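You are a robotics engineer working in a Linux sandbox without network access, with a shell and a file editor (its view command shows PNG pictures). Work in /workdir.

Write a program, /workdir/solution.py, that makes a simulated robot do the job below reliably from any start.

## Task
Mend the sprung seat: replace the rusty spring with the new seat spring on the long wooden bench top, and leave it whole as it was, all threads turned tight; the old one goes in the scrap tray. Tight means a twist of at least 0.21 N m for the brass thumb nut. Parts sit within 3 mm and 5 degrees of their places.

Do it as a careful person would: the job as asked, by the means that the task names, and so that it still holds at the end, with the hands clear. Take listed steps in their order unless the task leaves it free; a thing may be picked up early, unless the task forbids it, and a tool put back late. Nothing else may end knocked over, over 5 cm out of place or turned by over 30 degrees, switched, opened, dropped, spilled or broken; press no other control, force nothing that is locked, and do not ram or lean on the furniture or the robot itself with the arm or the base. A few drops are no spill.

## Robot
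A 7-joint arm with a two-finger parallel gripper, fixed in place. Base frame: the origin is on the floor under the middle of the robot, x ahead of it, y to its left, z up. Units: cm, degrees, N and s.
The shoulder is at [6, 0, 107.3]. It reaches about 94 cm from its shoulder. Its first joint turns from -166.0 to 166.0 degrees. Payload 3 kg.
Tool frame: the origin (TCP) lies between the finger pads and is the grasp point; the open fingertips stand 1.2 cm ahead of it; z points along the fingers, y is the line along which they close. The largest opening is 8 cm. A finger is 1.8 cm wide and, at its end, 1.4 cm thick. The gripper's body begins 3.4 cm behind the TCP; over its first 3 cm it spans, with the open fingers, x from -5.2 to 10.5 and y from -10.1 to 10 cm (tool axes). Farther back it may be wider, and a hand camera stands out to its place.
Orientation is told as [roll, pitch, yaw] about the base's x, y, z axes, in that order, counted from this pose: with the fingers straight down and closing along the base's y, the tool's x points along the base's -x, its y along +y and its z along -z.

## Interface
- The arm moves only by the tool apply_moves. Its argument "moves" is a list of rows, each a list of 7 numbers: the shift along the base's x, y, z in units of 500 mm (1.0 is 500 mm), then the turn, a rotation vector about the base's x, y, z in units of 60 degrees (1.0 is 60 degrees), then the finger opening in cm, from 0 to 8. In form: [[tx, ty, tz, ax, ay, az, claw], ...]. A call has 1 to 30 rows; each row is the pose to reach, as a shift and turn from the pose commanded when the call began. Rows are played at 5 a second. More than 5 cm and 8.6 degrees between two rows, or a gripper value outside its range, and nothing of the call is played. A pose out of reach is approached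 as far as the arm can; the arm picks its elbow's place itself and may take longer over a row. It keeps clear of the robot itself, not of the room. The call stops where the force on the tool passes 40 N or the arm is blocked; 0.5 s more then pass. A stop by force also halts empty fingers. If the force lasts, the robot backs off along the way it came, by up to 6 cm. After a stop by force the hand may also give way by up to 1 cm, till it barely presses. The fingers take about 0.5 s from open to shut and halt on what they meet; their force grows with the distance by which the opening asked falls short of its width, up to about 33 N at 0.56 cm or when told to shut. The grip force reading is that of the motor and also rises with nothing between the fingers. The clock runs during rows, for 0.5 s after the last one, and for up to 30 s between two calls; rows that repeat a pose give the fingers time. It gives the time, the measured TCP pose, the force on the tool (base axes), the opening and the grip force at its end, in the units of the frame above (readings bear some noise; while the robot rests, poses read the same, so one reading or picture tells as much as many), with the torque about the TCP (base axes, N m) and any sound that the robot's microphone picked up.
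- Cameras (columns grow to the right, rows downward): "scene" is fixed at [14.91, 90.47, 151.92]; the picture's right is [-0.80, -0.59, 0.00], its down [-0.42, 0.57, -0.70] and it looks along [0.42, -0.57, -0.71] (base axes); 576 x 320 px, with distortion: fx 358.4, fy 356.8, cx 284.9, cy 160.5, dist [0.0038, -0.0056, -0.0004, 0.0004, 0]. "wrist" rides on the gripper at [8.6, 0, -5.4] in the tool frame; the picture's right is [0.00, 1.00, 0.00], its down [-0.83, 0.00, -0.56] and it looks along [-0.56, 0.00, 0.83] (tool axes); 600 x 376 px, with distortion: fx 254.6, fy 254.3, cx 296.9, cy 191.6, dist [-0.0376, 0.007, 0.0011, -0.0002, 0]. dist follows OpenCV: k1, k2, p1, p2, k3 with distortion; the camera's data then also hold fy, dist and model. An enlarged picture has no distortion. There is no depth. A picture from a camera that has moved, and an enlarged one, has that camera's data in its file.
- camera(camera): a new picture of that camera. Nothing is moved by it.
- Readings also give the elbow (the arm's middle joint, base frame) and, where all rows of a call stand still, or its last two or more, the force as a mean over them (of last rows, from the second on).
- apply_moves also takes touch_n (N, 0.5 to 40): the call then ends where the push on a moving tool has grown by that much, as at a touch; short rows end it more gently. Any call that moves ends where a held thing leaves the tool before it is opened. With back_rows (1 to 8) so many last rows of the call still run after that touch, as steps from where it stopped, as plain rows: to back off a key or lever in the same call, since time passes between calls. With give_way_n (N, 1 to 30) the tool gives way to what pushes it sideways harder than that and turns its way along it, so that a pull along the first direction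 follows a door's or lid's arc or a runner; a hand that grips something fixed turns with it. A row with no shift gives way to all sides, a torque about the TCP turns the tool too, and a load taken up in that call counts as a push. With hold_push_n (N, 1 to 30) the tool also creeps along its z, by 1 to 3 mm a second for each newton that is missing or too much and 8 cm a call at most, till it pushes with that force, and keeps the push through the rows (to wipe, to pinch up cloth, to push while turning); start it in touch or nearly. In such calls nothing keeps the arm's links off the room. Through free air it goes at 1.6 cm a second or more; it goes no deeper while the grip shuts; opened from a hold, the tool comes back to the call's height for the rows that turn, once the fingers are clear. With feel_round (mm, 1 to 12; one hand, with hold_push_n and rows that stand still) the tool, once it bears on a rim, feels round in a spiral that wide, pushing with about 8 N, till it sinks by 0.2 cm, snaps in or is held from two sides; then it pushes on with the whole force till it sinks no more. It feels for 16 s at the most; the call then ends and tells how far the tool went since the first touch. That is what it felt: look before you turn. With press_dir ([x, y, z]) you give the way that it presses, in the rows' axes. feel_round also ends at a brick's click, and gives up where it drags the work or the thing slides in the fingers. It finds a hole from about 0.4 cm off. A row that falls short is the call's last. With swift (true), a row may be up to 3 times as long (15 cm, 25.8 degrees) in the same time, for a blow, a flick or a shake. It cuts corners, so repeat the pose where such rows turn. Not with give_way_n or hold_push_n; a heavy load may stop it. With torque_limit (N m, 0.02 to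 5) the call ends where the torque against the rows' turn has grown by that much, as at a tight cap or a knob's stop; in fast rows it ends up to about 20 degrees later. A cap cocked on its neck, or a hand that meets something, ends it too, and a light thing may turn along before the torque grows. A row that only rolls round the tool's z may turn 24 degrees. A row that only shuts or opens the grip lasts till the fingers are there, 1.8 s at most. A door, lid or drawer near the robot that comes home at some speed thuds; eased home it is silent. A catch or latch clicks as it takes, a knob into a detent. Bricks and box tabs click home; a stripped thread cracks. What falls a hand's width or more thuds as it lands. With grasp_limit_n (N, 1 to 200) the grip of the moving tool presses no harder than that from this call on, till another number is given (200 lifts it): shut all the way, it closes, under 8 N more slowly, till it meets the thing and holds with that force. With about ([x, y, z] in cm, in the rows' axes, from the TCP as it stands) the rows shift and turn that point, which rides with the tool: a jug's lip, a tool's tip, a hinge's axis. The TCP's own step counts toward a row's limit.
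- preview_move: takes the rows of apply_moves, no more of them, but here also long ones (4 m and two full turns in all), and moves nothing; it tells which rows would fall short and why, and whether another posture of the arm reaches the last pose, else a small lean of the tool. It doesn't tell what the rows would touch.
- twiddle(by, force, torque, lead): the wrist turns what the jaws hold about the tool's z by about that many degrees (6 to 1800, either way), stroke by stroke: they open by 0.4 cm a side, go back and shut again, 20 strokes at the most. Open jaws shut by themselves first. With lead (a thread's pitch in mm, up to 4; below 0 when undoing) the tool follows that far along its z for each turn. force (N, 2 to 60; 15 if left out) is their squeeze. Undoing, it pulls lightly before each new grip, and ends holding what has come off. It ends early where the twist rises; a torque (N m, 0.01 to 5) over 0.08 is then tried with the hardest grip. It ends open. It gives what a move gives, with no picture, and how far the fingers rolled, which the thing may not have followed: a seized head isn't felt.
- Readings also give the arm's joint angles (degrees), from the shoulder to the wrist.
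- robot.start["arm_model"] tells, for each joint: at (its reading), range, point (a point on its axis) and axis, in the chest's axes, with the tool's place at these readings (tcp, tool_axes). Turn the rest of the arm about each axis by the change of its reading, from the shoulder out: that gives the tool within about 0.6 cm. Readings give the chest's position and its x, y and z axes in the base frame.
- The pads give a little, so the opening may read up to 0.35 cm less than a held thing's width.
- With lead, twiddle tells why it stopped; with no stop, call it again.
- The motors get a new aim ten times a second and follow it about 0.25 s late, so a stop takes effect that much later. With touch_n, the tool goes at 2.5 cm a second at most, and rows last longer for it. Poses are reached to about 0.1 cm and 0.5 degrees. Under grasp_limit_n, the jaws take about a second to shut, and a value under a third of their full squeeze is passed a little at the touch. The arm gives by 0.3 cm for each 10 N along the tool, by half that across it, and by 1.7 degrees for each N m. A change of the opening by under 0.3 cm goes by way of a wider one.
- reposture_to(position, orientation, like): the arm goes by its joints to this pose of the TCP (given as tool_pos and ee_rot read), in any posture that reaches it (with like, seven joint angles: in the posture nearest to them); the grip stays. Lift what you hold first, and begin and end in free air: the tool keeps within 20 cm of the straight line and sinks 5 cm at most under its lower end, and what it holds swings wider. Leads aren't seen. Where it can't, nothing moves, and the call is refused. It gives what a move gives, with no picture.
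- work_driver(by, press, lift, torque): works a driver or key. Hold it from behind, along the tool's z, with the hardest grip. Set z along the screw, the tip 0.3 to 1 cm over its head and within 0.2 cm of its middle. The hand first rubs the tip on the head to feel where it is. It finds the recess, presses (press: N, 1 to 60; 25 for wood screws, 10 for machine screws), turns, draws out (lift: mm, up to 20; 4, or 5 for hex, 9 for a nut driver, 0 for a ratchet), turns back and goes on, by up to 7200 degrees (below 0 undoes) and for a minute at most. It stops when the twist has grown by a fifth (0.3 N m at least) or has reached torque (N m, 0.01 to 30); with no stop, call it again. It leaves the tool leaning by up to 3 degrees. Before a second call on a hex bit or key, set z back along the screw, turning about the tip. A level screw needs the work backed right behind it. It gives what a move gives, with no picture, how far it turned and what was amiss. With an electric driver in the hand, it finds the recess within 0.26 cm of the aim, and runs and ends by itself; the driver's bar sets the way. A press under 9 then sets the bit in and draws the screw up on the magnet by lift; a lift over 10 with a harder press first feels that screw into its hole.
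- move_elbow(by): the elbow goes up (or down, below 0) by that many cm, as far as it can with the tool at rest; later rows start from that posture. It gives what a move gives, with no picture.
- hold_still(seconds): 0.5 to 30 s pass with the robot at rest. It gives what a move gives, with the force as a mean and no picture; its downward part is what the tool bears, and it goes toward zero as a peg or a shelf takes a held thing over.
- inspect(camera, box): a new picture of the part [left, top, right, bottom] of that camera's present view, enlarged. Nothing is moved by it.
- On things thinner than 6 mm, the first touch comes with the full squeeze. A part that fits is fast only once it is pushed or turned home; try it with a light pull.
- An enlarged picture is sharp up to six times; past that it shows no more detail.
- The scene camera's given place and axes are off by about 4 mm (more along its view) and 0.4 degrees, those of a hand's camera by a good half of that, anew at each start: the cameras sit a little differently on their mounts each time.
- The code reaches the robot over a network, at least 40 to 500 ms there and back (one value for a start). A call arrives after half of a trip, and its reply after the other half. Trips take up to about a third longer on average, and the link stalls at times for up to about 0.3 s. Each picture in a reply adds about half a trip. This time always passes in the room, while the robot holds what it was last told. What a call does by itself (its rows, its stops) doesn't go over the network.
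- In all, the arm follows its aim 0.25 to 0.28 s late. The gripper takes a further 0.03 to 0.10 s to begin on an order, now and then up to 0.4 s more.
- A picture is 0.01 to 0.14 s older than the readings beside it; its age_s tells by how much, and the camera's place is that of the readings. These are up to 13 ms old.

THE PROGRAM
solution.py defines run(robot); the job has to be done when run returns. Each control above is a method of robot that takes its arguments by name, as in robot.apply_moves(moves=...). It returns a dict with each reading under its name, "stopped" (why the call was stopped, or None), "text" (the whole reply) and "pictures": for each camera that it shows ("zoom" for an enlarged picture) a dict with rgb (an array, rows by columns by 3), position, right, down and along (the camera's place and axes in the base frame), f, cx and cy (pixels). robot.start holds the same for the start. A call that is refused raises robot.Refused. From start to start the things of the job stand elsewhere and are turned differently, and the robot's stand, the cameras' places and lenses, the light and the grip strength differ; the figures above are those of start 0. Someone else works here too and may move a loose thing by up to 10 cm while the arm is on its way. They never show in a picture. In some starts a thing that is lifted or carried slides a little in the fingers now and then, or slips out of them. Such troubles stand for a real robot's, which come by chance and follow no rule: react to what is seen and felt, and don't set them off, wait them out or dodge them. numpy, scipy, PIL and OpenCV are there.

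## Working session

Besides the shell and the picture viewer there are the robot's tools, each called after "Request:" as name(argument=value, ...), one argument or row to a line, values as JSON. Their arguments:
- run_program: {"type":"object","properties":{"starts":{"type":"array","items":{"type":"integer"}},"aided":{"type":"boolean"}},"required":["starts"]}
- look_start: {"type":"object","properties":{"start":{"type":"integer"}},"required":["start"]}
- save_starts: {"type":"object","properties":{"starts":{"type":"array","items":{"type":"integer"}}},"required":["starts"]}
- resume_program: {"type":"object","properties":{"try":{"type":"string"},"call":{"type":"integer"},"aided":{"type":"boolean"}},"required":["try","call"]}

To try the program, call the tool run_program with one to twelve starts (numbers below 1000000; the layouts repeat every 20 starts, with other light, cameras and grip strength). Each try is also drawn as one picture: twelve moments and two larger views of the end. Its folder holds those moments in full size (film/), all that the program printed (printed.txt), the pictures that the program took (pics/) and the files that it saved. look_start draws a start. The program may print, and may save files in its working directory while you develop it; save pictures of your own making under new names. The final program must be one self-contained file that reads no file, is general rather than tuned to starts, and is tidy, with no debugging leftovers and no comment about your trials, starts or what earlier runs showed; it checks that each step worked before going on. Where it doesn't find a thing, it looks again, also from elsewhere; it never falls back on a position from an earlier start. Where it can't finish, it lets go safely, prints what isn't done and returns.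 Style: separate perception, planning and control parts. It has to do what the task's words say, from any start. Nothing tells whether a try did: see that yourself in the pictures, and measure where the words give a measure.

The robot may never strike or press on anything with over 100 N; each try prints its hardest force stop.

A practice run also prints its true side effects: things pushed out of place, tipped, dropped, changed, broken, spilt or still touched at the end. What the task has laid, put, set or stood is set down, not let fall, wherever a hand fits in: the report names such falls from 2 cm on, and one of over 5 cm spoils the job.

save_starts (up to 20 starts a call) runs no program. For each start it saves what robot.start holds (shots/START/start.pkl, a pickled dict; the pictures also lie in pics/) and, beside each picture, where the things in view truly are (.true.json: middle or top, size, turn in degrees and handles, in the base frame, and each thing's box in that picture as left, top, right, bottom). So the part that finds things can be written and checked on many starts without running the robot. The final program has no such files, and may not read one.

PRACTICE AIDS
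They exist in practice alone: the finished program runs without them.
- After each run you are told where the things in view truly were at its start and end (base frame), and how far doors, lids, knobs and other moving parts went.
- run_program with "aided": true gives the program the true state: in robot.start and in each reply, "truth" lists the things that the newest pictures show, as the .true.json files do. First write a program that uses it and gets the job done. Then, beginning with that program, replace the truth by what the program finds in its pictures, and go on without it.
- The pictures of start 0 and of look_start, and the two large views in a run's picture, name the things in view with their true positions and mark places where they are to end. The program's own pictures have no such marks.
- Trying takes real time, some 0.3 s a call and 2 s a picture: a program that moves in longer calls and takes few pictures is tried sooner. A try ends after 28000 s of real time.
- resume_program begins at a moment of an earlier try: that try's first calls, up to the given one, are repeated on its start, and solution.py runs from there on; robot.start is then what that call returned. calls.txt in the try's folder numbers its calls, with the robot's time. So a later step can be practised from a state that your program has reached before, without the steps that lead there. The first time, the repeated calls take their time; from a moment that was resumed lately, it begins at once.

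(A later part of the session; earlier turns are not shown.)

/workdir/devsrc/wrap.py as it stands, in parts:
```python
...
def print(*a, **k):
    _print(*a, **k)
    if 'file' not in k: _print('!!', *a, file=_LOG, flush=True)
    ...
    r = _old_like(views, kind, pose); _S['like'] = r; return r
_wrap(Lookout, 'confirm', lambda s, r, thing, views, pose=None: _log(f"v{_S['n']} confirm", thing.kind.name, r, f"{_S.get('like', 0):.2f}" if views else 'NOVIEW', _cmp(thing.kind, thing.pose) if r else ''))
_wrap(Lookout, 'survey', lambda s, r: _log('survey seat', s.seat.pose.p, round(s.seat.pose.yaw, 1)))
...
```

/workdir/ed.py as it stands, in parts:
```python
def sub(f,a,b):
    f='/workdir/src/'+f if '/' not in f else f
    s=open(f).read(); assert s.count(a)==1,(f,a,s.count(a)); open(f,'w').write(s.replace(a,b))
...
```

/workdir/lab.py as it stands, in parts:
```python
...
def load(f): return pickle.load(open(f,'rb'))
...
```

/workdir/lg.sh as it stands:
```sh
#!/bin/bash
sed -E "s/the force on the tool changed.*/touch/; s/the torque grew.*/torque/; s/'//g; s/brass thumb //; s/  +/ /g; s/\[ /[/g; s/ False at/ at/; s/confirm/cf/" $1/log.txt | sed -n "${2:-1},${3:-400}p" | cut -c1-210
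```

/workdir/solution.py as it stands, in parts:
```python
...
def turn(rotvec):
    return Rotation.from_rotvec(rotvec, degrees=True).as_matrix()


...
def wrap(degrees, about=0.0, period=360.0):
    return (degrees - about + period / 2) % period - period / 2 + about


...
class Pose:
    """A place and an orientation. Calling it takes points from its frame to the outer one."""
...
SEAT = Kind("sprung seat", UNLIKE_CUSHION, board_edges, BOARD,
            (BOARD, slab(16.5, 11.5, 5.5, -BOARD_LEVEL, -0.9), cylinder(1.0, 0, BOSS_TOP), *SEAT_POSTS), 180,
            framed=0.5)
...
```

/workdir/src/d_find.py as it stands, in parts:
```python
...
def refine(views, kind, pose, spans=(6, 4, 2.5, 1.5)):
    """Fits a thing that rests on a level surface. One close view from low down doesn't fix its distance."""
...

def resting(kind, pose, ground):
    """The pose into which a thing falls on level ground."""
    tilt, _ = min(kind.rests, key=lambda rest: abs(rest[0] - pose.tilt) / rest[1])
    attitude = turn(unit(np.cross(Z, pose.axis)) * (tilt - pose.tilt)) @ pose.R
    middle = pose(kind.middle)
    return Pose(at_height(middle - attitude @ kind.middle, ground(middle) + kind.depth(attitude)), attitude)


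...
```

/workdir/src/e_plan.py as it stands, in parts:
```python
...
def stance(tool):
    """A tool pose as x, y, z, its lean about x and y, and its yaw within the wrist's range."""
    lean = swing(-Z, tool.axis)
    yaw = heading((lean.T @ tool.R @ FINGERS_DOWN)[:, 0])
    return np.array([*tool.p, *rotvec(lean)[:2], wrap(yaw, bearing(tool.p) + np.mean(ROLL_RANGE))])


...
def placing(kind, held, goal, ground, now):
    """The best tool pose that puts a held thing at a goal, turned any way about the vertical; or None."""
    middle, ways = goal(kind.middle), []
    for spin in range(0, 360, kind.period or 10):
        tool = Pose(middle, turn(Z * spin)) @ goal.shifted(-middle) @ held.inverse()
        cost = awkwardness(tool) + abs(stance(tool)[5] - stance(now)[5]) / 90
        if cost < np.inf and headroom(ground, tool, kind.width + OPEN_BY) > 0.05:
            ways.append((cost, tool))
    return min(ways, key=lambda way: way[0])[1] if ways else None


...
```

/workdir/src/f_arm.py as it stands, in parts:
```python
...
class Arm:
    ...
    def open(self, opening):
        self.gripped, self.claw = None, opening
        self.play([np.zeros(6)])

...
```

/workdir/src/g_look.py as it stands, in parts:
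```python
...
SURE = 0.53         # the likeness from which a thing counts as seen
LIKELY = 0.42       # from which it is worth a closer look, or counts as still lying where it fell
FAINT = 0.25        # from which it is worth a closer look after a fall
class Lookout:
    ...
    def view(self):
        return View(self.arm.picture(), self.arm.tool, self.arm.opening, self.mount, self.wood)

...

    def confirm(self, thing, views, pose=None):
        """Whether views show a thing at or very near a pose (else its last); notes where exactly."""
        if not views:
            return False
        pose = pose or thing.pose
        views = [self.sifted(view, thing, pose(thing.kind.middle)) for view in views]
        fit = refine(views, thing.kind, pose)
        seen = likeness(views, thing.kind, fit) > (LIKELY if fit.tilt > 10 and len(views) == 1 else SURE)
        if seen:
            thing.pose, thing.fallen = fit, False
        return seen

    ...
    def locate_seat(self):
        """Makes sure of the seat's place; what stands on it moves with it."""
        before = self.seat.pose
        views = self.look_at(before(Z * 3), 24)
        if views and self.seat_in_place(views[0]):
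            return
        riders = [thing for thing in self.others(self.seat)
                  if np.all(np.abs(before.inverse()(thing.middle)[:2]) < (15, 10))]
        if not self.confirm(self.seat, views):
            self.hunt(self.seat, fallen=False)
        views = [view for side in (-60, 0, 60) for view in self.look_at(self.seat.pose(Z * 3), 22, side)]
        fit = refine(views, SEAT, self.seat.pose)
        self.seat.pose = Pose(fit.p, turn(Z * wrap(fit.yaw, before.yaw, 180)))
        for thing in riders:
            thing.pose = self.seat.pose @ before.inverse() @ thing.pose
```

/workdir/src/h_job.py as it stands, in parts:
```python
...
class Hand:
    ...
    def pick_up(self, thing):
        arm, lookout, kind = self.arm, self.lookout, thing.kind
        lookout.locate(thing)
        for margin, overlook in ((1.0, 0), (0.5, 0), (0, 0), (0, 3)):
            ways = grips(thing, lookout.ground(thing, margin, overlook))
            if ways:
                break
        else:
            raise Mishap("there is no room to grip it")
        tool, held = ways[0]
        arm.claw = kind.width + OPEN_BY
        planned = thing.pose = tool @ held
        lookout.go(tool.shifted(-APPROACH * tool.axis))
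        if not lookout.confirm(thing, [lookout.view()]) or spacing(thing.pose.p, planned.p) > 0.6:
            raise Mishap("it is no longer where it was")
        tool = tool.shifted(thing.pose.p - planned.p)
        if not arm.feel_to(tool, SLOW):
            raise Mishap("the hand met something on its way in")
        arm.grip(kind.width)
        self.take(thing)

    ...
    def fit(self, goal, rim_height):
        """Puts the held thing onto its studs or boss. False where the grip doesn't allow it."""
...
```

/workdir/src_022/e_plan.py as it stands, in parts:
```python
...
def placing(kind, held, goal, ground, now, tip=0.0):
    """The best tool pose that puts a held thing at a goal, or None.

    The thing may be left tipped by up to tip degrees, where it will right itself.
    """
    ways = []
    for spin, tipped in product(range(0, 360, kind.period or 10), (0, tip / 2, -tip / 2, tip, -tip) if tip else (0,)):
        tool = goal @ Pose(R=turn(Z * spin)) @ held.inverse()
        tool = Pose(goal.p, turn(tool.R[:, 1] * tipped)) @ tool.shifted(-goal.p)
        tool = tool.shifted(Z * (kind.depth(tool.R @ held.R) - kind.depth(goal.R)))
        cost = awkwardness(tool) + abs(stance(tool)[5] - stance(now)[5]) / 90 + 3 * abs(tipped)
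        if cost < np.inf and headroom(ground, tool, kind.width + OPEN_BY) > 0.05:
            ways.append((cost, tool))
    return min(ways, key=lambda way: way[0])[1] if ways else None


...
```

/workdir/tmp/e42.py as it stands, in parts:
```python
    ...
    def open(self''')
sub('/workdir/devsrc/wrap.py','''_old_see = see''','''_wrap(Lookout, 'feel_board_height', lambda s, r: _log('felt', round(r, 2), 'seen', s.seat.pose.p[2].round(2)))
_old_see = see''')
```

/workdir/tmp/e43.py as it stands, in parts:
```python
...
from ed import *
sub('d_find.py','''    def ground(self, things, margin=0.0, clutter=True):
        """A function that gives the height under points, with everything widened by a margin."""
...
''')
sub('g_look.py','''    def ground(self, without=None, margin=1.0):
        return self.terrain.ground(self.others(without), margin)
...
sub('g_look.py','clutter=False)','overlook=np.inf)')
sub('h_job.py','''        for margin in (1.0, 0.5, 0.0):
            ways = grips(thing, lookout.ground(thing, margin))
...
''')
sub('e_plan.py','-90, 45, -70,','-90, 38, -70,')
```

Request:
run_program(
  starts=[118,119,120,121,122,123,124,125,126,127],
  aided=true,
)

```text
start 118: the program ran to its end; ended at 1214 s after 582 calls; force stops 0; side effects: none; picture: runs/032_start118/film.png
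truly, at the start (base frame, cm): sprung seat middle [60.7, 15.7, 80.4], turned -94.0 degrees; seat spring middle [61.3, 24.1, 82.1], turned -94.0 degrees; seat spring middle [50.6, 43.4, 76.5], turned -76.0 degrees; seat spring middle [60.2, 7.2, 82.1], turned -94.0 degrees; mounting bar middle [60.7, 15.7, 86.2], turned -94.0 degrees; brass thumb nut middle [61.3, 24.1, 86.0], turned -94.0 degrees; brass thumb nut middle [60.2, 7.2, 86.0], turned -94.0 degrees; rusty spring middle [60.7, 15.7, 82.1], turned -94.0 degrees; scrap tray top [55.5, -10.7, 74.4], turned -103.0 degrees; scrap tray middle [55.5, -10.7, 75.2], turned -103.0 degrees; tension spring middle [44.7, 21.5, 74.9], turned -103.0 degrees
truly, at the end (base frame, cm): sprung seat middle [60.7, 15.6, 80.4], turned -94.0 degrees; seat spring middle [61.2, 24.1, 82.1], turned -93.0 degrees; seat spring middle [60.8, 15.6, 82.1], turned 15.0 degrees; seat spring middle [60.2, 7.2, 82.1], turned -94.0 degrees; mounting bar middle [60.7, 15.7, 86.2], turned -94.0 degrees; brass thumb nut middle [61.2, 24.1, 86.0], turned -38.0 degrees; brass thumb nut middle [60.2, 7.2, 86.0], turned -169.0 degrees; rusty spring middle [55.4, -10.7, 76.9], turned -122.0 degrees; scrap tray top [55.5, -10.7, 74.4], turned -103.0 degrees; tension spring middle [44.7, 21.5, 74.9], turned -103.0 degrees; scrap tray middle [55.5, -10.7, 75.2], turned -103.0 degrees; leaflet middle [88.0, 8.6, 87.3], turned -93.0 degrees
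take the second nut off: (practice) let go
take the second nut off: it is no longer where it was
fit the new spring: it slipped out of the fingers
fit the new spring: it can't be put on from this grip
put the bar back: (practice) let go
put the bar back: it can't be put on from this grip
The seat is mended.

start 119: the program ran to its end; ended at 1131 s after 604 calls; force stops 0; side effects: none; picture: runs/032_start119/film.png
truly, at the start (base frame, cm): sprung seat middle [65.4, 11.1, 80.4], turned -84.0 degrees; seat spring middle [64.5, 19.6, 82.1], turned -84.0 degrees; seat spring middle [63.6, 36.0, 76.5], turned 18.0 degrees; seat spring middle [66.4, 2.7, 82.1], turned -84.0 degrees; mounting bar middle [65.4, 11.1, 86.2], turned -84.0 degrees; brass thumb nut middle [64.5, 19.6, 86.0], turned -84.0 degrees; brass thumb nut middle [66.4, 2.7, 86.0], turned -84.0 degrees; rusty spring middle [65.4, 11.1, 82.1], turned -84.0 degrees; scrap tray top [59.7, -20.1, 74.4], turned -59.0 degrees; tension spring middle [44.7, 16.5, 74.9], turned -103.0 degrees
truly, at the end (base frame, cm): sprung seat middle [65.4, 11.1, 80.4], turned -83.0 degrees; seat spring middle [64.4, 19.6, 82.1], turned -83.0 degrees; seat spring middle [65.3, 11.1, 82.1], turned 51.0 degrees; seat spring middle [66.4, 2.7, 82.1], turned -83.0 degrees; mounting bar middle [65.4, 11.1, 86.2], turned -84.0 degrees; brass thumb nut middle [64.4, 19.6, 86.0], turned -32.0 degrees; brass thumb nut middle [66.4, 2.7, 86.0], turned -54.0 degrees; rusty spring middle [59.7, -20.1, 76.9], turned -59.0 degrees; scrap tray top [59.7, -20.1, 74.4], turned -59.0 degrees; tension spring middle [44.7, 16.5, 74.9], turned -103.0 degrees; leaflet middle [91.2, 2.7, 87.3], turned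 -94.0 degrees; scrap tray middle [59.7, -20.1, 75.2], turned -59.0 degrees
take the second nut off: (practice) let go
take the second nut off: it doesn't stand upright
take the second nut off: it met nothing where it was to be set down
lift the bar off: (practice) let go
fit the new spring: (practice) let go
screw the second nut on: it is no longer where it was
The seat is mended.

start 120: the program ran to its end; ended at 1295 s after 621 calls; force stops 0; side effects: none; picture: runs/032_start120/film.png
truly, at the start (base frame, cm): sprung seat middle [67.6, 40.2, 80.4], turned -96.0 degrees; seat spring middle [68.4, 48.6, 82.1], turned -96.0 degrees; seat spring middle [48.7, 66.4, 76.5], turned 142.0 degrees; seat spring middle [66.7, 31.7, 82.1], turned -96.0 degrees; mounting bar middle [67.6, 40.2, 86.2], turned -96.0 degrees; brass thumb nut middle [68.4, 48.6, 86.0], turned -96.0 degrees; brass thumb nut middle [66.7, 31.7, 86.0], turned -96.0 degrees; rusty spring middle [67.6, 40.2, 82.1], turned -96.0 degrees; scrap tray top [57.7, 11.7, 74.4], turned -57.0 degrees
truly, at the end (base frame, cm): sprung seat middle [67.5, 40.1, 80.4], turned -96.0 degrees; seat spring middle [68.5, 48.6, 82.1], turned -96.0 degrees; seat spring middle [67.6, 40.1, 82.1], turned 156.0 degrees; seat spring middle [66.6, 31.7, 82.1], turned -96.0 degrees; mounting bar middle [67.5, 40.1, 86.2], turned -96.0 degrees; brass thumb nut middle [68.5, 48.6, 86.0], turned -41.0 degrees; brass thumb nut middle [66.6, 31.7, 86.0], turned -168.0 degrees; rusty spring middle [57.7, 11.8, 76.9], turned -127.0 degrees; scrap tray top [57.7, 11.7, 74.4], turned -57.0 degrees; tension spring middle [44.7, 46.5, 74.9], turned -103.0 degrees; scrap tray middle [57.7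, 11.7, 75.2], turned -57.0 degrees; leaflet middle [92.3, 39.1, 87.3], turned -90.0 degrees
lift the bar off: (practice) let go
put the bar back: (practice) let go
screw the first nut on: it is no longer where it was
screw the first nut on: it slipped out of the fingers
screw the second nut on: (practice) let go
screw the second nut on: it can't be put on from this grip
screw the second nut on: it can't be put on from this grip
screw the second nut on: it can't be put on from this grip
The seat is mended.

start 121: the program ran to its end; ended at 1119 s after 552 calls; force stops 0; side effects: none; picture: runs/032_start121/film.png
truly, at the start (base frame, cm): sprung seat middle [60.4, 9.5, 80.4], turned -86.0 degrees; seat spring middle [59.8, 17.9, 82.1], turned -86.0 degrees; seat spring middle [72.8, 35.9, 76.5], turned 115.0 degrees; seat spring middle [61.0, 1.0, 82.1], turned -86.0 degrees; mounting bar middle [60.4, 9.5, 86.2], turned -86.0 degrees; brass thumb nut middle [59.8, 17.9, 86.0], turned -86.0 degrees; brass thumb nut middle [61.0, 1.0, 86.0], turned -86.0 degrees; rusty spring middle [60.4, 9.5, 82.1], turned -86.0 degrees; scrap tray top [64.7, -19.3, 74.4], turned -58.0 degrees; tension spring middle [44.7, 16.5, 74.9], turned -103.0 degrees
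truly, at the end (base frame, cm): sprung seat middle [60.3, 9.4, 80.4], turned -86.0 degrees; seat spring middle [59.9, 17.9, 82.1], turned -86.0 degrees; seat spring middle [60.4, 9.4, 82.1], turned 119.0 degrees; seat spring middle [61.0, 1.0, 82.1], turned -86.0 degrees; mounting bar middle [60.4, 9.5, 86.2], turned -86.0 degrees; brass thumb nut middle [59.8, 17.9, 86.0], turned 133.0 degrees; brass thumb nut middle [60.9, 1.0, 86.0], turned -27.0 degrees; rusty spring middle [64.7, -19.4, 76.9], turned -58.0 degrees; scrap tray top [64.7, -19.3, 74.4], turned -58.0 degrees; tension spring middle [44.7, 16.5, 74.9], turned -103.0 degrees; scrap tray middle [64.7, -19.3, 75.2], turned -58.0 degrees; leaflet middle [88.8, 5.6, 87.3], turned -95.0 degrees
take the first nut off: (practice) let go
put the bar back: (practice) let go
put the bar back: it can't be put on from this grip
screw the first nut on: (practice) let go
screw the first nut on: it can't be put on from this grip
The seat is mended.

start 122: the program ran to its end; ended at 1073 s after 595 calls; force stops 0; side effects: none; picture: runs/032_start122/film.png
truly, at the start (base frame, cm): sprung seat middle [63.2, 11.1, 80.4], turned -93.0 degrees; seat spring middle [63.6, 19.6, 82.1], turned -93.0 degrees; seat spring middle [64.3, 36.3, 76.5], turned 111.0 degrees; seat spring middle [62.8, 2.6, 82.1], turned -93.0 degrees; mounting bar middle [63.2, 11.1, 86.2], turned -93.0 degrees; brass thumb nut middle [63.6, 19.6, 86.0], turned -93.0 degrees; brass thumb nut middle [62.8, 2.6, 86.0], turned -93.0 degrees; rusty spring middle [63.2, 11.1, 82.1], turned -93.0 degrees; scrap tray top [69.7, -20.2, 74.4], turned -95.0 degrees; tension spring middle [44.7, 16.5, 74.9], turned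 -103.0 degrees; scrap tray middle [69.7, -20.2, 75.2], turned -95.0 degrees
truly, at the end (base frame, cm): sprung seat middle [63.1, 11.1, 80.4], turned -93.0 degrees; seat spring middle [63.5, 19.6, 82.1], turned -93.0 degrees; seat spring middle [63.1, 11.1, 82.1], turned 108.0 degrees; seat spring middle [62.7, 2.6, 82.1], turned -93.0 degrees; mounting bar middle [63.2, 11.1, 86.2], turned -93.0 degrees; brass thumb nut middle [63.5, 19.6, 86.0], turned -147.0 degrees; brass thumb nut middle [62.7, 2.6, 86.0], turned -57.0 degrees; rusty spring middle [69.6, -20.1, 76.9], turned -115.0 degrees; scrap tray top [69.7, -20.2, 74.4], turned -95.0 degrees; tension spring middle [44.7, 16.5, 74.9], turned -103.0 degrees; leaflet middle [92.1, 7.2, 87.3], turned -90.0 degrees; scrap tray middle [69.7, -20.2, 75.2], turned -95.0 degrees
take the second nut off: (practice) let go
lift the bar off: (practice) let go
screw the first nut on: (practice) let go
screw the first nut on: it can't be put on from this grip
screw the first nut on: it can't be put on from this grip
screw the first nut on: it can't be put on from this grip
The seat is mended.

start 123: the program ran to its end; ended at 1100 s after 598 calls; force stops 0; side effects: none; picture: runs/032_start123/film.png
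truly, at the start (base frame, cm): sprung seat middle [59.5, 15.5, 80.4], turned -93.0 degrees; seat spring middle [59.9, 24.0, 82.1], turned -93.0 degrees; seat spring middle [50.6, 39.5, 76.5], turned 180.0 degrees; seat spring middle [59.1, 7.0, 82.1], turned -93.0 degrees; mounting bar middle [59.5, 15.5, 86.2], turned -93.0 degrees; brass thumb nut middle [59.9, 24.0, 86.0], turned -93.0 degrees; brass thumb nut middle [59.1, 7.0, 86.0], turned -93.0 degrees; rusty spring middle [59.5, 15.5, 82.1], turned -93.0 degrees; scrap tray top [55.3, -11.9, 74.4], turned -122.0 degrees; scrap tray middle [55.3, -11.9, 75.2], turned -122.0 degrees; tension spring middle [39.7, 21.5, 74.9], turned -103.0 degrees; large bobbin middle [52.7, -38.5, 76.1], turned -90.0 degrees
truly, at the end (base frame, cm): sprung seat middle [59.5, 15.5, 80.4], turned -93.0 degrees; seat spring middle [59.9, 24.0, 82.1], turned -93.0 degrees; seat spring middle [59.6, 15.6, 82.1], turned 177.0 degrees; seat spring middle [59.0, 7.1, 82.1], turned -93.0 degrees; mounting bar middle [59.5, 15.6, 86.2], turned -93.0 degrees; brass thumb nut middle [59.9, 24.0, 86.0], turned 156.0 degrees; brass thumb nut middle [59.0, 7.0, 86.0], turned -19.0 degrees; rusty spring middle [55.4, -11.8, 76.9], turned -122.0 degrees; scrap tray top [55.4, -11.9, 74.4], turned -122.0 degrees; tension spring middle [39.7, 21.5, 74.9], turned -103.0 degrees; scrap tray middle [55.4, -11.9, 75.2], turned -122.0 degrees; leaflet middle [87.5, 19.6, 87.3], turned -92.0 degrees
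put the bar back: (practice) let go
screw the first nut on: (practice) let go
screw the first nut on: it can't be put on from this grip
screw the first nut on: it can't be put on from this grip
screw the first nut on: it can't be put on from this grip
screw the second nut on: (practice) let go
The seat is mended.

start 124: the program ran to its end; ended at 1126 s after 531 calls; force stops 0; side effects: none; picture: runs/032_start124/film.png
truly, at the start (base frame, cm): sprung seat middle [57.4, 23.8, 80.4], turned -98.0 degrees; seat spring middle [58.6, 32.2, 82.1], turned -98.0 degrees; seat spring middle [58.4, 45.6, 76.5], turned -7.0 degrees; seat spring middle [56.2, 15.4, 82.1], turned -98.0 degrees; mounting bar middle [57.4, 23.8, 86.2], turned -98.0 degrees; brass thumb nut middle [58.6, 32.2, 86.0], turned -98.0 degrees; brass thumb nut middle [56.2, 15.4, 86.0], turned -98.0 degrees; rusty spring middle [57.4, 23.8, 82.1], turned -98.0 degrees; scrap tray top [65.5, -8.8, 74.4], turned -101.0 degrees; tension spring middle [39.7, 26.5, 74.9], turned -103.0 degrees
truly, at the end (base frame, cm): sprung seat middle [57.3, 23.8, 80.4], turned -98.0 degrees; seat spring middle [58.5, 32.2, 82.1], turned -98.0 degrees; seat spring middle [57.4, 23.7, 82.1], turned -36.0 degrees; seat spring middle [56.2, 15.4, 82.1], turned -98.0 degrees; mounting bar middle [57.4, 23.8, 86.2], turned -98.0 degrees; brass thumb nut middle [58.5, 32.2, 86.0], turned -51.0 degrees; brass thumb nut middle [56.2, 15.3, 86.0], turned -118.0 degrees; rusty spring middle [65.5, -8.7, 76.9], turned -33.0 degrees; scrap tray top [65.5, -8.8, 74.4], turned -101.0 degrees; tension spring middle [39.7, 26.5, 74.9], turned -103.0 degrees; leaflet middle [85.4, 17.8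, 87.3], turned -86.0 degrees; scrap tray middle [65.5, -8.8, 75.2], turned -101.0 degrees
take the second nut off: (practice) let go
put the rusty spring in the scrap tray: (practice) let go
screw the first nut on: it doesn't sit in its place
screw the second nut on: (practice) let go
The seat is mended.

start 125: the program ran to its end; ended at 1266 s after 690 calls; force stops 0; side effects: none; picture: runs/032_start125/film.png
truly, at the start (base frame, cm): sprung seat middle [60.6, 13.1, 80.4], turned -102.0 degrees; seat spring middle [62.4, 21.5, 82.1], turned -102.0 degrees; seat spring middle [65.8, 40.9, 76.5], turned 119.0 degrees; seat spring middle [58.8, 4.8, 82.1], turned -102.0 degrees; mounting bar middle [60.6, 13.1, 86.2], turned -102.0 degrees; brass thumb nut middle [62.4, 21.5, 86.0], turned -102.0 degrees; brass thumb nut middle [58.8, 4.8, 86.0], turned -102.0 degrees; rusty spring middle [60.6, 13.1, 82.1], turned -102.0 degrees; scrap tray top [65.0, -20.5, 74.4], turned -61.0 degrees; tension spring middle [39.7, 16.5, 74.9], turned -103.0 degrees
truly, at the end (base frame, cm): sprung seat middle [60.6, 13.2, 80.4], turned -102.0 degrees; seat spring middle [62.4, 21.5, 82.1], turned -102.0 degrees; seat spring middle [60.5, 13.1, 82.1], turned 119.0 degrees; seat spring middle [58.8, 4.9, 82.1], turned -102.0 degrees; mounting bar middle [60.6, 13.2, 86.2], turned -102.0 degrees; brass thumb nut middle [62.4, 21.5, 86.0], turned -43.0 degrees; brass thumb nut middle [58.9, 4.8, 86.0], turned 123.0 degrees; rusty spring middle [65.1, -20.4, 76.9], turned 53.0 degrees; scrap tray top [65.0, -20.5, 74.4], turned -61.0 degrees; tension spring middle [39.7, 16.5, 74.9], turned -103.0 degrees; leaflet middle [87.4, 9.7, 87.3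], turned -91.0 degrees; scrap tray middle [65.0, -20.5, 75.2], turned -61.0 degrees
take the second nut off: (practice) let go
take the second nut off: it doesn't stand upright
put the rusty spring in the scrap tray: (practice) let go
put the rusty spring in the scrap tray: it is no longer where it was
put the rusty spring in the scrap tray: it is no longer where it was
put the rusty spring in the scrap tray: it can't be set in the tray from this grip
put the rusty spring in the scrap tray: it can't be set in the tray from this grip
put the rusty spring in the scrap tray: it can't be set in the tray from this grip
fit the new spring: (practice) let go
The seat is mended.

start 126: the program ran to its end; ended at 1106 s after 565 calls; force stops 0; side effects: none; picture: runs/032_start126/film.png
truly, at the start (base frame, cm): sprung seat middle [61.1, 10.9, 80.4], turned -94.0 degrees; seat spring middle [61.6, 19.4, 82.1], turned -94.0 degrees; seat spring middle [62.2, 34.8, 76.5], turned 56.0 degrees; seat spring middle [60.5, 2.5, 82.1], turned -94.0 degrees; mounting bar middle [61.1, 10.9, 86.2], turned -94.0 degrees; brass thumb nut middle [61.6, 19.4, 86.0], turned -94.0 degrees; brass thumb nut middle [60.5, 2.5, 86.0], turned -94.0 degrees; rusty spring middle [61.1, 10.9, 82.1], turned -94.0 degrees; scrap tray top [51.7, -23.8, 74.4], turned -120.0 degrees; tension spring middle [44.7, 11.5, 74.9], turned -103.0 degrees
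truly, at the end (base frame, cm): sprung seat middle [61.0, 10.9, 80.4], turned -94.0 degrees; seat spring middle [61.6, 19.4, 82.1], turned -94.0 degrees; seat spring middle [61.0, 11.0, 82.1], turned 33.0 degrees; seat spring middle [60.5, 2.5, 82.1], turned -94.0 degrees; mounting bar middle [61.0, 10.9, 86.2], turned -94.0 degrees; brass thumb nut middle [61.6, 19.4, 86.0], turned -101.0 degrees; brass thumb nut middle [60.5, 2.5, 86.0], turned -46.0 degrees; rusty spring middle [51.7, -23.8, 76.9], turned -120.0 degrees; scrap tray top [51.7, -23.8, 74.4], turned -120.0 degrees; tension spring middle [44.6, 11.7, 74.9], turned -103.0 degrees; leaflet middle [88.8, 7.3, 87.3], turned -91.0 degrees; scrap tray middle [51.7, -23.8, 75.2], turned -120.0 degrees
lift the bar off: (practice) let go
put the bar back: (practice) let go
screw the first nut on: (practice) let go
screw the first nut on: it can't be put on from this grip
screw the first nut on: it can't be put on from this grip
The seat is mended.

start 127: the program ran to its end; ended at 1120 s after 562 calls; force stops 0; side effects: none; picture: runs/032_start127/film.png
truly, at the start (base frame, cm): sprung seat middle [60.3, 15.7, 80.4], turned -96.0 degrees; seat spring middle [61.2, 24.1, 82.1], turned -96.0 degrees; seat spring middle [51.1, 45.2, 76.5], turned -18.0 degrees; seat spring middle [59.4, 7.2, 82.1], turned -96.0 degrees; mounting bar middle [60.3, 15.7, 86.2], turned -96.0 degrees; brass thumb nut middle [61.2, 24.1, 86.0], turned -96.0 degrees; brass thumb nut middle [59.4, 7.2, 86.0], turned -96.0 degrees; rusty spring middle [60.3, 15.7, 82.1], turned -96.0 degrees; scrap tray top [53.1, -13.3, 74.4], turned -95.0 degrees; tension spring middle [39.7, 21.5, 74.9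], turned -103.0 degrees
truly, at the end (base frame, cm): sprung seat middle [60.3, 15.6, 80.4], turned -96.0 degrees; seat spring middle [61.2, 24.1, 82.1], turned -96.0 degrees; seat spring middle [60.3, 15.7, 82.1], turned -13.0 degrees; seat spring middle [59.4, 7.2, 82.1], turned -96.0 degrees; mounting bar middle [60.4, 15.6, 86.2], turned -96.0 degrees; brass thumb nut middle [61.2, 24.1, 86.0], turned -43.0 degrees; brass thumb nut middle [59.4, 7.2, 86.0], turned 109.0 degrees; rusty spring middle [51.0, -8.9, 76.3], turned -5.0 degrees; scrap tray top [53.1, -12.8, 74.4], turned -95.0 degrees; tension spring middle [39.7, 21.5, 74.9], turned -103.0 degrees; scrap tray middle [53.1, -12.8, 75.2], turned -95.0 degrees; leaflet middle [87.7, 12.6, 87.3], turned -92.0 degrees
take the second nut off: (practice) let go
take the second nut off: it doesn't stand upright
put the rusty spring in the scrap tray: (practice) let go
put the bar back: (practice) let go
put the bar back: it can't be put on from this grip
The seat is mended.
```

```bash
cd /workdir && f(){ ./lg.sh runs/032_start$1 | grep -v "touch$\|elbow" | grep -B$3 -A$4 "$2" | cut -c1-165; echo; }; f 124 "sit in its place" 6 3; f 125 "no longer" 3 1; f 119 "met nothing" 7 3; grep -h twists runs/032_*/log.txt | cut -c1-150 | head -8
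```

```text
 687.7 v91 grip [0. -0. -0.] 0.0 0.79 at[37.43 35.79 76.59] tilt0/0 err[0.03 -0.01 0.09]
 700.4 v92 grip [-0.04 0.01 0.01] -0.0 0.9 at[58.69 32.03 89.25] tilt0/0 err[-0.01 0.03 0.05]
 708.7 v93 grip [0.07 0. -0.05] 0.0 0.91 at[58.62 32.35 87.65] tilt0/0 err[0.02 0.05 0.05]
 708.7 lowered 0.86 off [0.02 0.16 0.87]
 727.6 v94 grip [0.01 -0. -0.01] -0.0 0.92 at[58.35 32.2 86.79] tilt0/0 err[0.05 -0. -0.01]
 736.0 v96 cf nut True 0.85 at[58.32 32.2 86.78] tilt0/0 err[0.02 -0. 0.08]
!! screw the first nut on: it doesnt sit in its place
 858.7 move {torque_limit: 0.15} [58.42, 32.2, 86.61] [0.2, 0.4, -15.5] F [-0.1, 1.0, -0.4] T 0.02 op 3.15 row 26: torque
 867.4 == screw the second nut on
 875.8 v102 cf nut True 0.91 at[53.97 -4.61 74.93] tilt0/0 err[-0.03 -0.01 0.03]

 533.3 v70 cf rusty spring True 0.60 at[68.69 -5.87 75.84] tilt90/90 err[-0.01 0.03 -0.06]
 534.4 v71 cf rusty spring True 0.60 at[68.7 -5.88 75.84] tilt90/90 err[-0. 0.02 -0.06]
 542.4 v72 cf rusty spring False 0.41 
!! put the rusty spring in the scrap tray: it is no longer where it was
 546.5 v73 cf scrap tray True 0.83 at[65.02 -20.52 74.43] tilt0/None err[0.02 -0.02 0.03] dyaw-0.2
 548.4 v74 cf rusty spring True 0.56 at[68.68 -5.88 75.84] tilt90/90 err[-0.02 0.02 -0.06]
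 549.6 v75 cf rusty spring True 0.60 at[68.72 -5.9 75.84] tilt90/90 err[0.02 0. -0.06]
 555.3 v76 cf rusty spring False 0.39 
!! put the rusty spring in the scrap tray: it is no longer where it was
 559.6 v77 cf scrap tray True 0.83 at[65.01 -20.53 74.43] tilt0/None err[0.01 -0.03 0.03] dyaw-0.1

 378.4 v41 cf nut True 0.79 at[45.37 -0.87 74.93] tilt180/180 err[-0.03 0.03 0.03]
 379.6 v42 cf nut True 0.77 at[45.37 -0.87 74.93] tilt180/180 err[-0.03 0.03 0.03]
 386.9 v43 cf nut True 0.80 at[45.38 -0.88 74.92] tilt180/180 err[-0.02 0.02 0.02]
 391.4 v44 take nut held [-0.06 0.03 0.33] op 3.06 stance [30. -0. 90.] free [0.08 -0.01 0.01] 3.0 0.72 at[45.31 -0.88 74.91] tilt180/180 err[0.01 0.02 0.01]
 391.4 park [45. -3. 76.] tilt 100 stance [50. 5. -84.]
 396.1 v45 grip [-0.06 -0. 0.02] -0.0 0.85 at[45.38 -0.96 78.37] tilt180/180 err[-0.02 -0.06 0.07]
 405.5 v46 grip [-0.56 -0.08 0.42] -1.0 0.69 at[45.32 -2.9 78.83] tilt101/100 err[-0.08 -0.1 -0.77]
!! take the second nut off: it met nothing where it was to be set down
 410.6 park [45. -3. 76.] tilt 100 stance [51. 5. -84.]
 415.0 v47 grip [0.04 -0.02 -0.04] -0.0 0.7 at[45.31 -2.89 77.86] tilt101/100 err[-0.09 -0.09 -0.64]
 416.4 v48 grip [-0.01 0. 0. ] -0.0 0.72 at[45.42 -2.85 77.86] tilt100/99 err[-0.08 -0.05 -0.64]

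1185.4 twists [-0.01, 0.17, 0.12, 0.24, 0.33]
1204.9 twists [-0.01, 0.13, 0.11, 0.2, 0.25, 0.32]
1097.3 twists [-0.03, 0.22, 0.1, 0.1, -0.01, 0.0, 0.16, 0.23, 0.3, 0.45]
1122.7 twists [0.02, 0.15, 0.22, 0.05, 0.02, 0.0, 0.19, 0.09, 0.24, 0.29, 0.18, 0.37]
1264.0 twists [0.23, 0.28, 0.13, 0.05, 0.07, -0.07, -0.01, 0.34]
1286.1 twists [0.14, -0.05, -0.01, 0.21, 0.18, 0.23, 0.33]
1090.5 twists [0.04, 0.15, 0.14, 0.21, 0.13, 0.3, 0.47]
1110.5 twists [0.1, 0.23, 0.23, 0.32]
```

```bash
cd /workdir && python - <<'E'
import glob,pickle
for d in sorted(glob.glob('runs/029_*')+glob.glob('runs/032_*')+glob.glob('runs/022_*')):
    seq=[]
    for f in sorted(glob.glob(d+'/v*.pkl')):
        t=[x for x in pickle.load(open(f,'rb'))['truth'] or [] if x['name']=='mounting bar']
        if t and (not seq or abs(t[0]['yaw']-seq[-1])>15): seq.append(int(t[0]['yaw']))
    if len(seq)>1: print(d[5:],seq)
E
grep -h SOUND runs/0[23]*/log.txt | sed -E 's/^ *[0-9.]+//' | cut -c1-100 | sort | uniq -c
```

```text
022_start35 [-97, -147, -97]
022_start56 [-89, -113, -89]
022_start64 [-98, -123, -98]
022_start65 [-102, -127, -102]
022_start68 [-98, -123, -99]
022_start70 [-95, -120, -95]
029_start110 [-95, -120, -95]
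029_start111 [-79, -129, -80]
029_start112 [-83, -133, -83]
029_start115 [-97, -122, -97]
029_start116 [-89, -113, -89]
032_start119 [-84, -133, -84]
032_start124 [-98, -73, -98]
032_start125 [-102, -127, -102]
      2    SOUND ['heard: thud']
      1    SOUND ['heard: thud, thud, thud']
```

```bash
cd /workdir && python - <<'E'
import glob,pickle
for d in sorted(glob.glob('runs/024_*')+glob.glob('runs/019_*')+glob.glob('runs/023_*')):
    seq=[]
    for f in sorted(glob.glob(d+'/v*.pkl')):
        t=[x for x in pickle.load(open(f,'rb')).get('truth') or [] if x['name']=='mounting bar']
        if t and (not seq or abs(t[0]['yaw']-seq[-1])>15): seq.append(int(t[0]['yaw']))
    if len(seq)>1 and max(seq)>0: print(d[5:],seq)
E
for d in runs/024_start100 runs/032_start1{18,21,23,27}; do grep -A1 "take mounting bar" $d/log.txt | grep -o "stance \[[^]]*\]" | tr -d '\n'; echo; done
```

```text
024_start100 [-96, -54, -96, 84]
stance [-0. -0. -6.]stance [  0.   0. 174.]stance [ -2. -17.  38.]stance [ 0.  0. -6.]stance [  0.   0. 176.]
stance [ 0.  0. -3.]stance [ 0.  0. -3.]stance [-0. -0. -4.]stance [ -1. -12.  -7.]stance [ 0.  0. -3.]
stance [0. 0. 4.]stance [0. 0. 4.]stance [-0. -0.  4.]stance [  1. -12.   4.]stance [0. 0. 3.]
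stance [ 0.  0. -3.]stance [ 0.  0. -3.]stance [-0.  0. -3.]stance [-0. -6. -4.]
stance [-0. -0. -6.]stance [-0. -0. -6.]stance [-0.  0. -6.]stance [ -1. -12.  -6.]stance [ 0. -0. -6.]
```

```bash
cd /workdir && cat > tmp/e44.py <<'E'
import sys; sys.path.insert(0,'/workdir')
from ed import *
sub('d_find.py','''def resting(kind''','''def nearest_twin(kind, pose, last):
    """Of a pose and the one that looks the same end for end, that which is turned least from the last."""
    return max(pose, pose @ Pose(R=turn(Z * kind.period)), key=lambda twin: twin.R[:, 0] @ last.R[:, 0])


def resting(kind''')
sub('g_look.py','''    def confirm(self, thing, views, pose=None):''','''    def confirm(self, thing, views, pose=None, lying=LIKELY):''')
sub('g_look.py','''(LIKELY if fit.tilt > 10 and len(views) == 1 else SURE)''','''(lying if fit.tilt > 10 and len(views) == 1 else SURE)''')
sub('g_look.py','''thing.pose, thing.fallen = fit, False''','''thing.pose, thing.fallen = nearest_twin(thing.kind, fit, thing.pose), False''')
sub('g_look.py','''        fit = refine(views, SEAT, self.seat.pose)
        self.seat.pose = Pose(fit.p, turn(Z * wrap(fit.yaw, before.yaw, 180)))
''','''        self.seat.pose = refine(views, SEAT, self.seat.pose)
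''')
sub('h_job.py','''lookout.confirm(thing, [lookout.view()]) or spacing''','''lookout.confirm(thing, [lookout.view()], lying=FAINT) or spacing''')
sub('e_plan.py','''    """The best tool pose that puts a held thing at a goal, turned any way about the vertical; or None."""''',
'''    """The best tool pose that puts a held thing at a goal, or None.

    A round thing may be turned any way about the vertical, the bar end for end only if need be.
    """''')
sub('e_plan.py','''abs(stance(tool)[5] - stance(now)[5]) / 90
''','''abs(stance(tool)[5] - stance(now)[5]) / 90 + 12 * (0 < spin == kind.period)
''')
sub('/workdir/devsrc/wrap.py','lambda s, r, thing, views, pose=None:','lambda s, r, thing, views, pose=None, **k:')
E
python tmp/e44.py; ./build.sh final; awk 'length>120{print FILENAME":"FNR": "length}' solution.py; cat > tmp/unused.py <<'E'
import ast,re,collections
s=open('/workdir/solution.py').read(); t=ast.parse(s)
words=collections.Counter(re.findall(r'[A-Za-z_]\w*',s))
for n in ast.walk(t):
    if isinstance(n,(ast.FunctionDef,ast.ClassDef)) and words[n.name]<2 and not n.name.startswith('__'): print('def',n.name)
    if isinstance(n,ast.Name) and isinstance(n.ctx,ast.Store) and words[n.id]<2: print('name',n.id)
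    if isinstance(n,ast.alias) and words[n.asname or n.name]<2: print('import',n.name)
    if isinstance(n,ast.FunctionDef):
        loads={x.id for x in ast.walk(n) if isinstance(x,ast.Name) and isinstance(x.ctx,ast.Load)}
        for x in ast.walk(n):
            if isinstance(x,ast.Name) and isinstance(x.ctx,ast.Store) and x.id not in loads and x.id!='_': print('local',n.name,x.id)
        for a in n.args.args:
            if a.arg not in loads and a.arg!='self': print('arg',n.name,a.arg)
E
python tmp/unused.py
```

```text
1674 solution.py
solution.py:516: 121
solution.py:628: 124
solution.py:844: 122
solution.py:979: 128
solution.py:1241: 124
solution.py:1243: 124
solution.py:1293: 124
solution.py:1321: 126
def run
local fit attempt
name attempt
```

```bash
cd /workdir && awk 'length>120{print FILENAME":"FNR": "$0}' src/*.py
```

```text
src/d_find.py:17:         inner, outer = (view.project(corners + share * sides + way * normals) for way in (-margin - kind.fringe, margin))
src/d_find.py:129:         turns = np.repeat(turns[best], 20, 0) @ turn(jitter[:, 3:] * (20, 60 / kind.length ** 0.7, 60 / kind.length ** 0.7))
src/e_plan.py:84:                for half, out, z in ((0.9, 0, 1.2), (0.9, 1.4, 1.2), (1.0, 1.7, -1.3), (1.3, 2.6, -2.1), (1.5, 3.5, -2.9))]
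src/e_plan.py:219:         return rested.tilt < 10 or any(tipping(kind, then)[0] < cost - 40 for _, then in grips(Thing(kind, rested), ground)[:1])
src/g_look.py:115:         blocks += [(thing.kind in (NEW_SPRING, BAR), self.seat.pose(post)) for post in SEAT_POSTS if thing.kind is not SEAT]
src/g_look.py:117:                             np.linalg.norm(block - view.camera.p, axis=1).min() < np.linalg.norm(place - view.camera.p) - 3)
src/g_look.py:167:                 closer = [view for side in (-75, 75, 0) for view in self.look_at(guess(kind.middle), self.near(kind), side)]
src/g_look.py:195:         return backing(views, board_edges, fit) > 0.45 and spacing(fit.p, pose.p) < 0.25 and abs(wrap(fit.yaw - pose.yaw)) < 1
```

```bash
cd /workdir; ls; wc -l src/*.py solution.py; cat build.sh; cat ed.py
```

```text
__pycache__
build.sh
dev.py
devsrc
ed.py
geo.py
lab.py
lg.sh
mont.py
pics
runs
shots
show.sh
solution.py
src
src_022
src_old
start0
t1.py
t10.py
t11.py
t12.py
t13.py
t14.py
t15.py
t16.py
t17.py
t18.py
t19.py
t2.py
t20.py
t21.py
t22.py
t23.py
t24.py
t25.py
t26.py
t27.py
t28.py
t29.py
t3.py
t30.py
t31.py
t32.py
t33.py
t34.py
t35.py
t36.py
t37.py
t38.py
t39.py
t4.py
t40.py
t5.py
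t6.py
t7.py
t8.py
t9.py
tmp
   111 src/a_geometry.py
   223 src/b_parts.py
   165 src/c_view.py
   261 src/d_find.py
   230 src/e_plan.py
   136 src/f_arm.py
   212 src/g_look.py
   336 src/h_job.py
  1674 solution.py
  3348 total
#!/bin/bash
cd /workdir; cat src/*.py > solution.py; [ "$1" = final ] || cat devsrc/wrap.py >> solution.py; python -m py_compile solution.py && wc -l solution.py
def sub(f,a,b):
    f='/workdir/src/'+f if '/' not in f else f
    s=open(f).read(); assert s.count(a)==1,(f,a,s.count(a)); open(f,'w').write(s.replace(a,b))
def between(f,a,b,new):
    f='/workdir/src/'+f if '/' not in f else f
    s=open(f).read(); i=s.index(a); j=s.index(b,i) if b else len(s); open(f,'w').write(s[:i]+new+s[j:])
```

```bash
cd /workdir; cat src/f_arm.py
```

```text
# ======================================================================================
# Control
# ======================================================================================

BRISK, STEADY, SLOW, CREEP = 3.5, 1.4, 0.5, 0.2     # cm a row
TURN_PACE = 7.5                                     # degrees a row
BRUSH, TOUCH, TUG = 4.0, 6.0, 12.0                  # the forces at which moves stop


class Arm:
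    """Moves the tool and the fingers, and notices when a move or a grip goes wrong."""

    def __init__(self, robot):
        self.robot, self.reading = robot, robot.start
        self.aim = self.tool
        self.claw = min(self.opening, 8.0)
        self.gripped = None         # the width of what the fingers hold
        self.stopped = ""           # what stopped the last rows

    @property
    def tool(self):
        turned = Rotation.from_euler("xyz", self.reading["ee_rot"], degrees=True).as_matrix()
        return Pose(self.reading["tool_pos"], turned @ FINGERS_DOWN)

    @property
    def opening(self):
        return self.reading["opening"]

    @property
    def twist(self):
        return self.reading["ft_torque"][2]

    def picture(self):
        return self.robot.camera(camera="wrist")["pictures"]["wrist"]

    def play(self, steps, **options):
        """Plays rows given as shifts and turns from the aim. Tells whether they ran to their end."""
        rows = [[*map(float, step / (50, 50, 50, 60, 60, 60)), float(self.claw)] for step in steps]
        self.reading = self.robot.apply_moves(moves=rows, **options)
        self.aim = self.aim.nudged(steps[-1])
        astray = np.linalg.norm(self.tool.p - self.aim.p) > 0.8 or \
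            np.linalg.norm(rotvec(self.tool.R @ self.aim.R.T)) > 4
        self.stopped = self.reading["stopped"] or ""
        if self.stopped or astray or "hold_push_n" in options:
            self.aim = self.tool
        if "left the tool" in self.stopped:
            self.rest()
        self.check_hold()
        return not (self.stopped or astray)

    def raise_elbow(self):
        """The elbow sinks sideways as the arm goes about, which takes poses out of its reach."""
        if abs(self.reading["joint angles"][2]) > 38:
            self.reading = self.robot.move_elbow(by=20)

    def rest(self):
        self.reading = self.robot.hold_still(seconds=1.0)
        self.check_hold()

    def check_hold(self):
        if self.gripped and self.opening < self.gripped - 0.7:
            self.gripped = None
            raise Mishap("it slipped out of the fingers")

    def follow(self, stances, pace, **options):
        """Goes through stances at an even pace. Tells whether it got to the last without meeting anything."""
        path = np.array([stance(self.aim), *stances])
        legs = np.diff(path, axis=0)
        turns = np.linalg.norm(legs[:, 3:5], axis=1) + np.abs(legs[:, 5])
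        marks = np.cumsum([0, *np.maximum(np.linalg.norm(legs[:, :3], axis=1) / pace, turns / TURN_PACE) + 1e-6])
        times = [*np.linspace(0, marks[-1], int(marks[-1]) + 2)[1:], marks[-1]]
        poses = [tool_pose([np.interp(t, marks, column) for column in path.T]) for t in times]
        for first in range(0, len(poses), 23):
            steps = [np.append(pose.p - self.aim.p, rotvec(pose.R @ self.aim.R.T)) for pose in poses[first:first + 23]]
            if pace > SLOW:
                self.raise_elbow()
            if not self.play(steps, **options):
                if not self.stopped:
                    raise Mishap("the arm doesn't reach there")
                return False
        return True

    def travel(self, stances, pace):
        if not self.follow(stances, pace):
            raise Mishap("the arm met something")

    def move(self, tool, pace):
        self.travel([stance(tool)], pace)

    def settle(self, tool):
        """Moves to a pose nearby, and takes out the error that is left."""
        self.move(tool, SLOW)
        for _ in range(2):
            error = tool.p - self.tool.p
            if spacing(error, 0 * error) > 0.05:
                self.move(self.aim.shifted(error), SLOW)

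    def feel_to(self, tool, pace, touch=TOUCH):
        """Moves towards a pose till it gets there (True) or, twice running, meets something."""
        while not self.follow([stance(tool)], pace, touch_n=touch):
            met = self.tool.p
            if self.follow([stance(tool)], min(pace, CREEP), touch_n=touch):
                break
            if np.linalg.norm(self.tool.p - met) < 0.25:
                return False
        return True

    def feel_for_hole(self):
        """Presses lightly and circles till what is held sinks."""
        self.play([np.zeros(6)] * 10, hold_push_n=5, feel_round=3, press_dir=[0, 0, -1])

    def roll(self, degrees, place, pace, **options):
        """Turns the upright tool about its own axis, while the TCP goes to a place."""
        whole = np.array([*(place - self.aim.p), 0, 0, degrees])
        count = int(abs(degrees) / pace) + 1
        return self.play([whole * min(row / count, 1) for row in range(1, count + 2)], **options)

    def unwind(self):
        """Turns the wrist back, higher up, if it is a whole turn off the posture that the plans count on."""
        off = self.reading["joint angles"][6] - posture(self.aim.p, self.aim.R)[0][6]
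        if abs(off) > 180:
            self.play([np.eye(6)[2] * 2.5 * row for row in range(1, 5)])
            self.roll(360 * np.sign(off), self.aim.p, 22)

    def open(self, opening):
        self.gripped, self.claw = None, opening
        self.play([np.zeros(6)])

    def grip(self, width):
        self.claw = 0.0
        self.play([np.zeros(6)] * 2)
        if abs(self.opening - width) > 0.45:
            raise Mishap(f"the fingers shut to {self.opening:.1f} cm, not to {width:.1f} cm")
        self.gripped = self.opening
```

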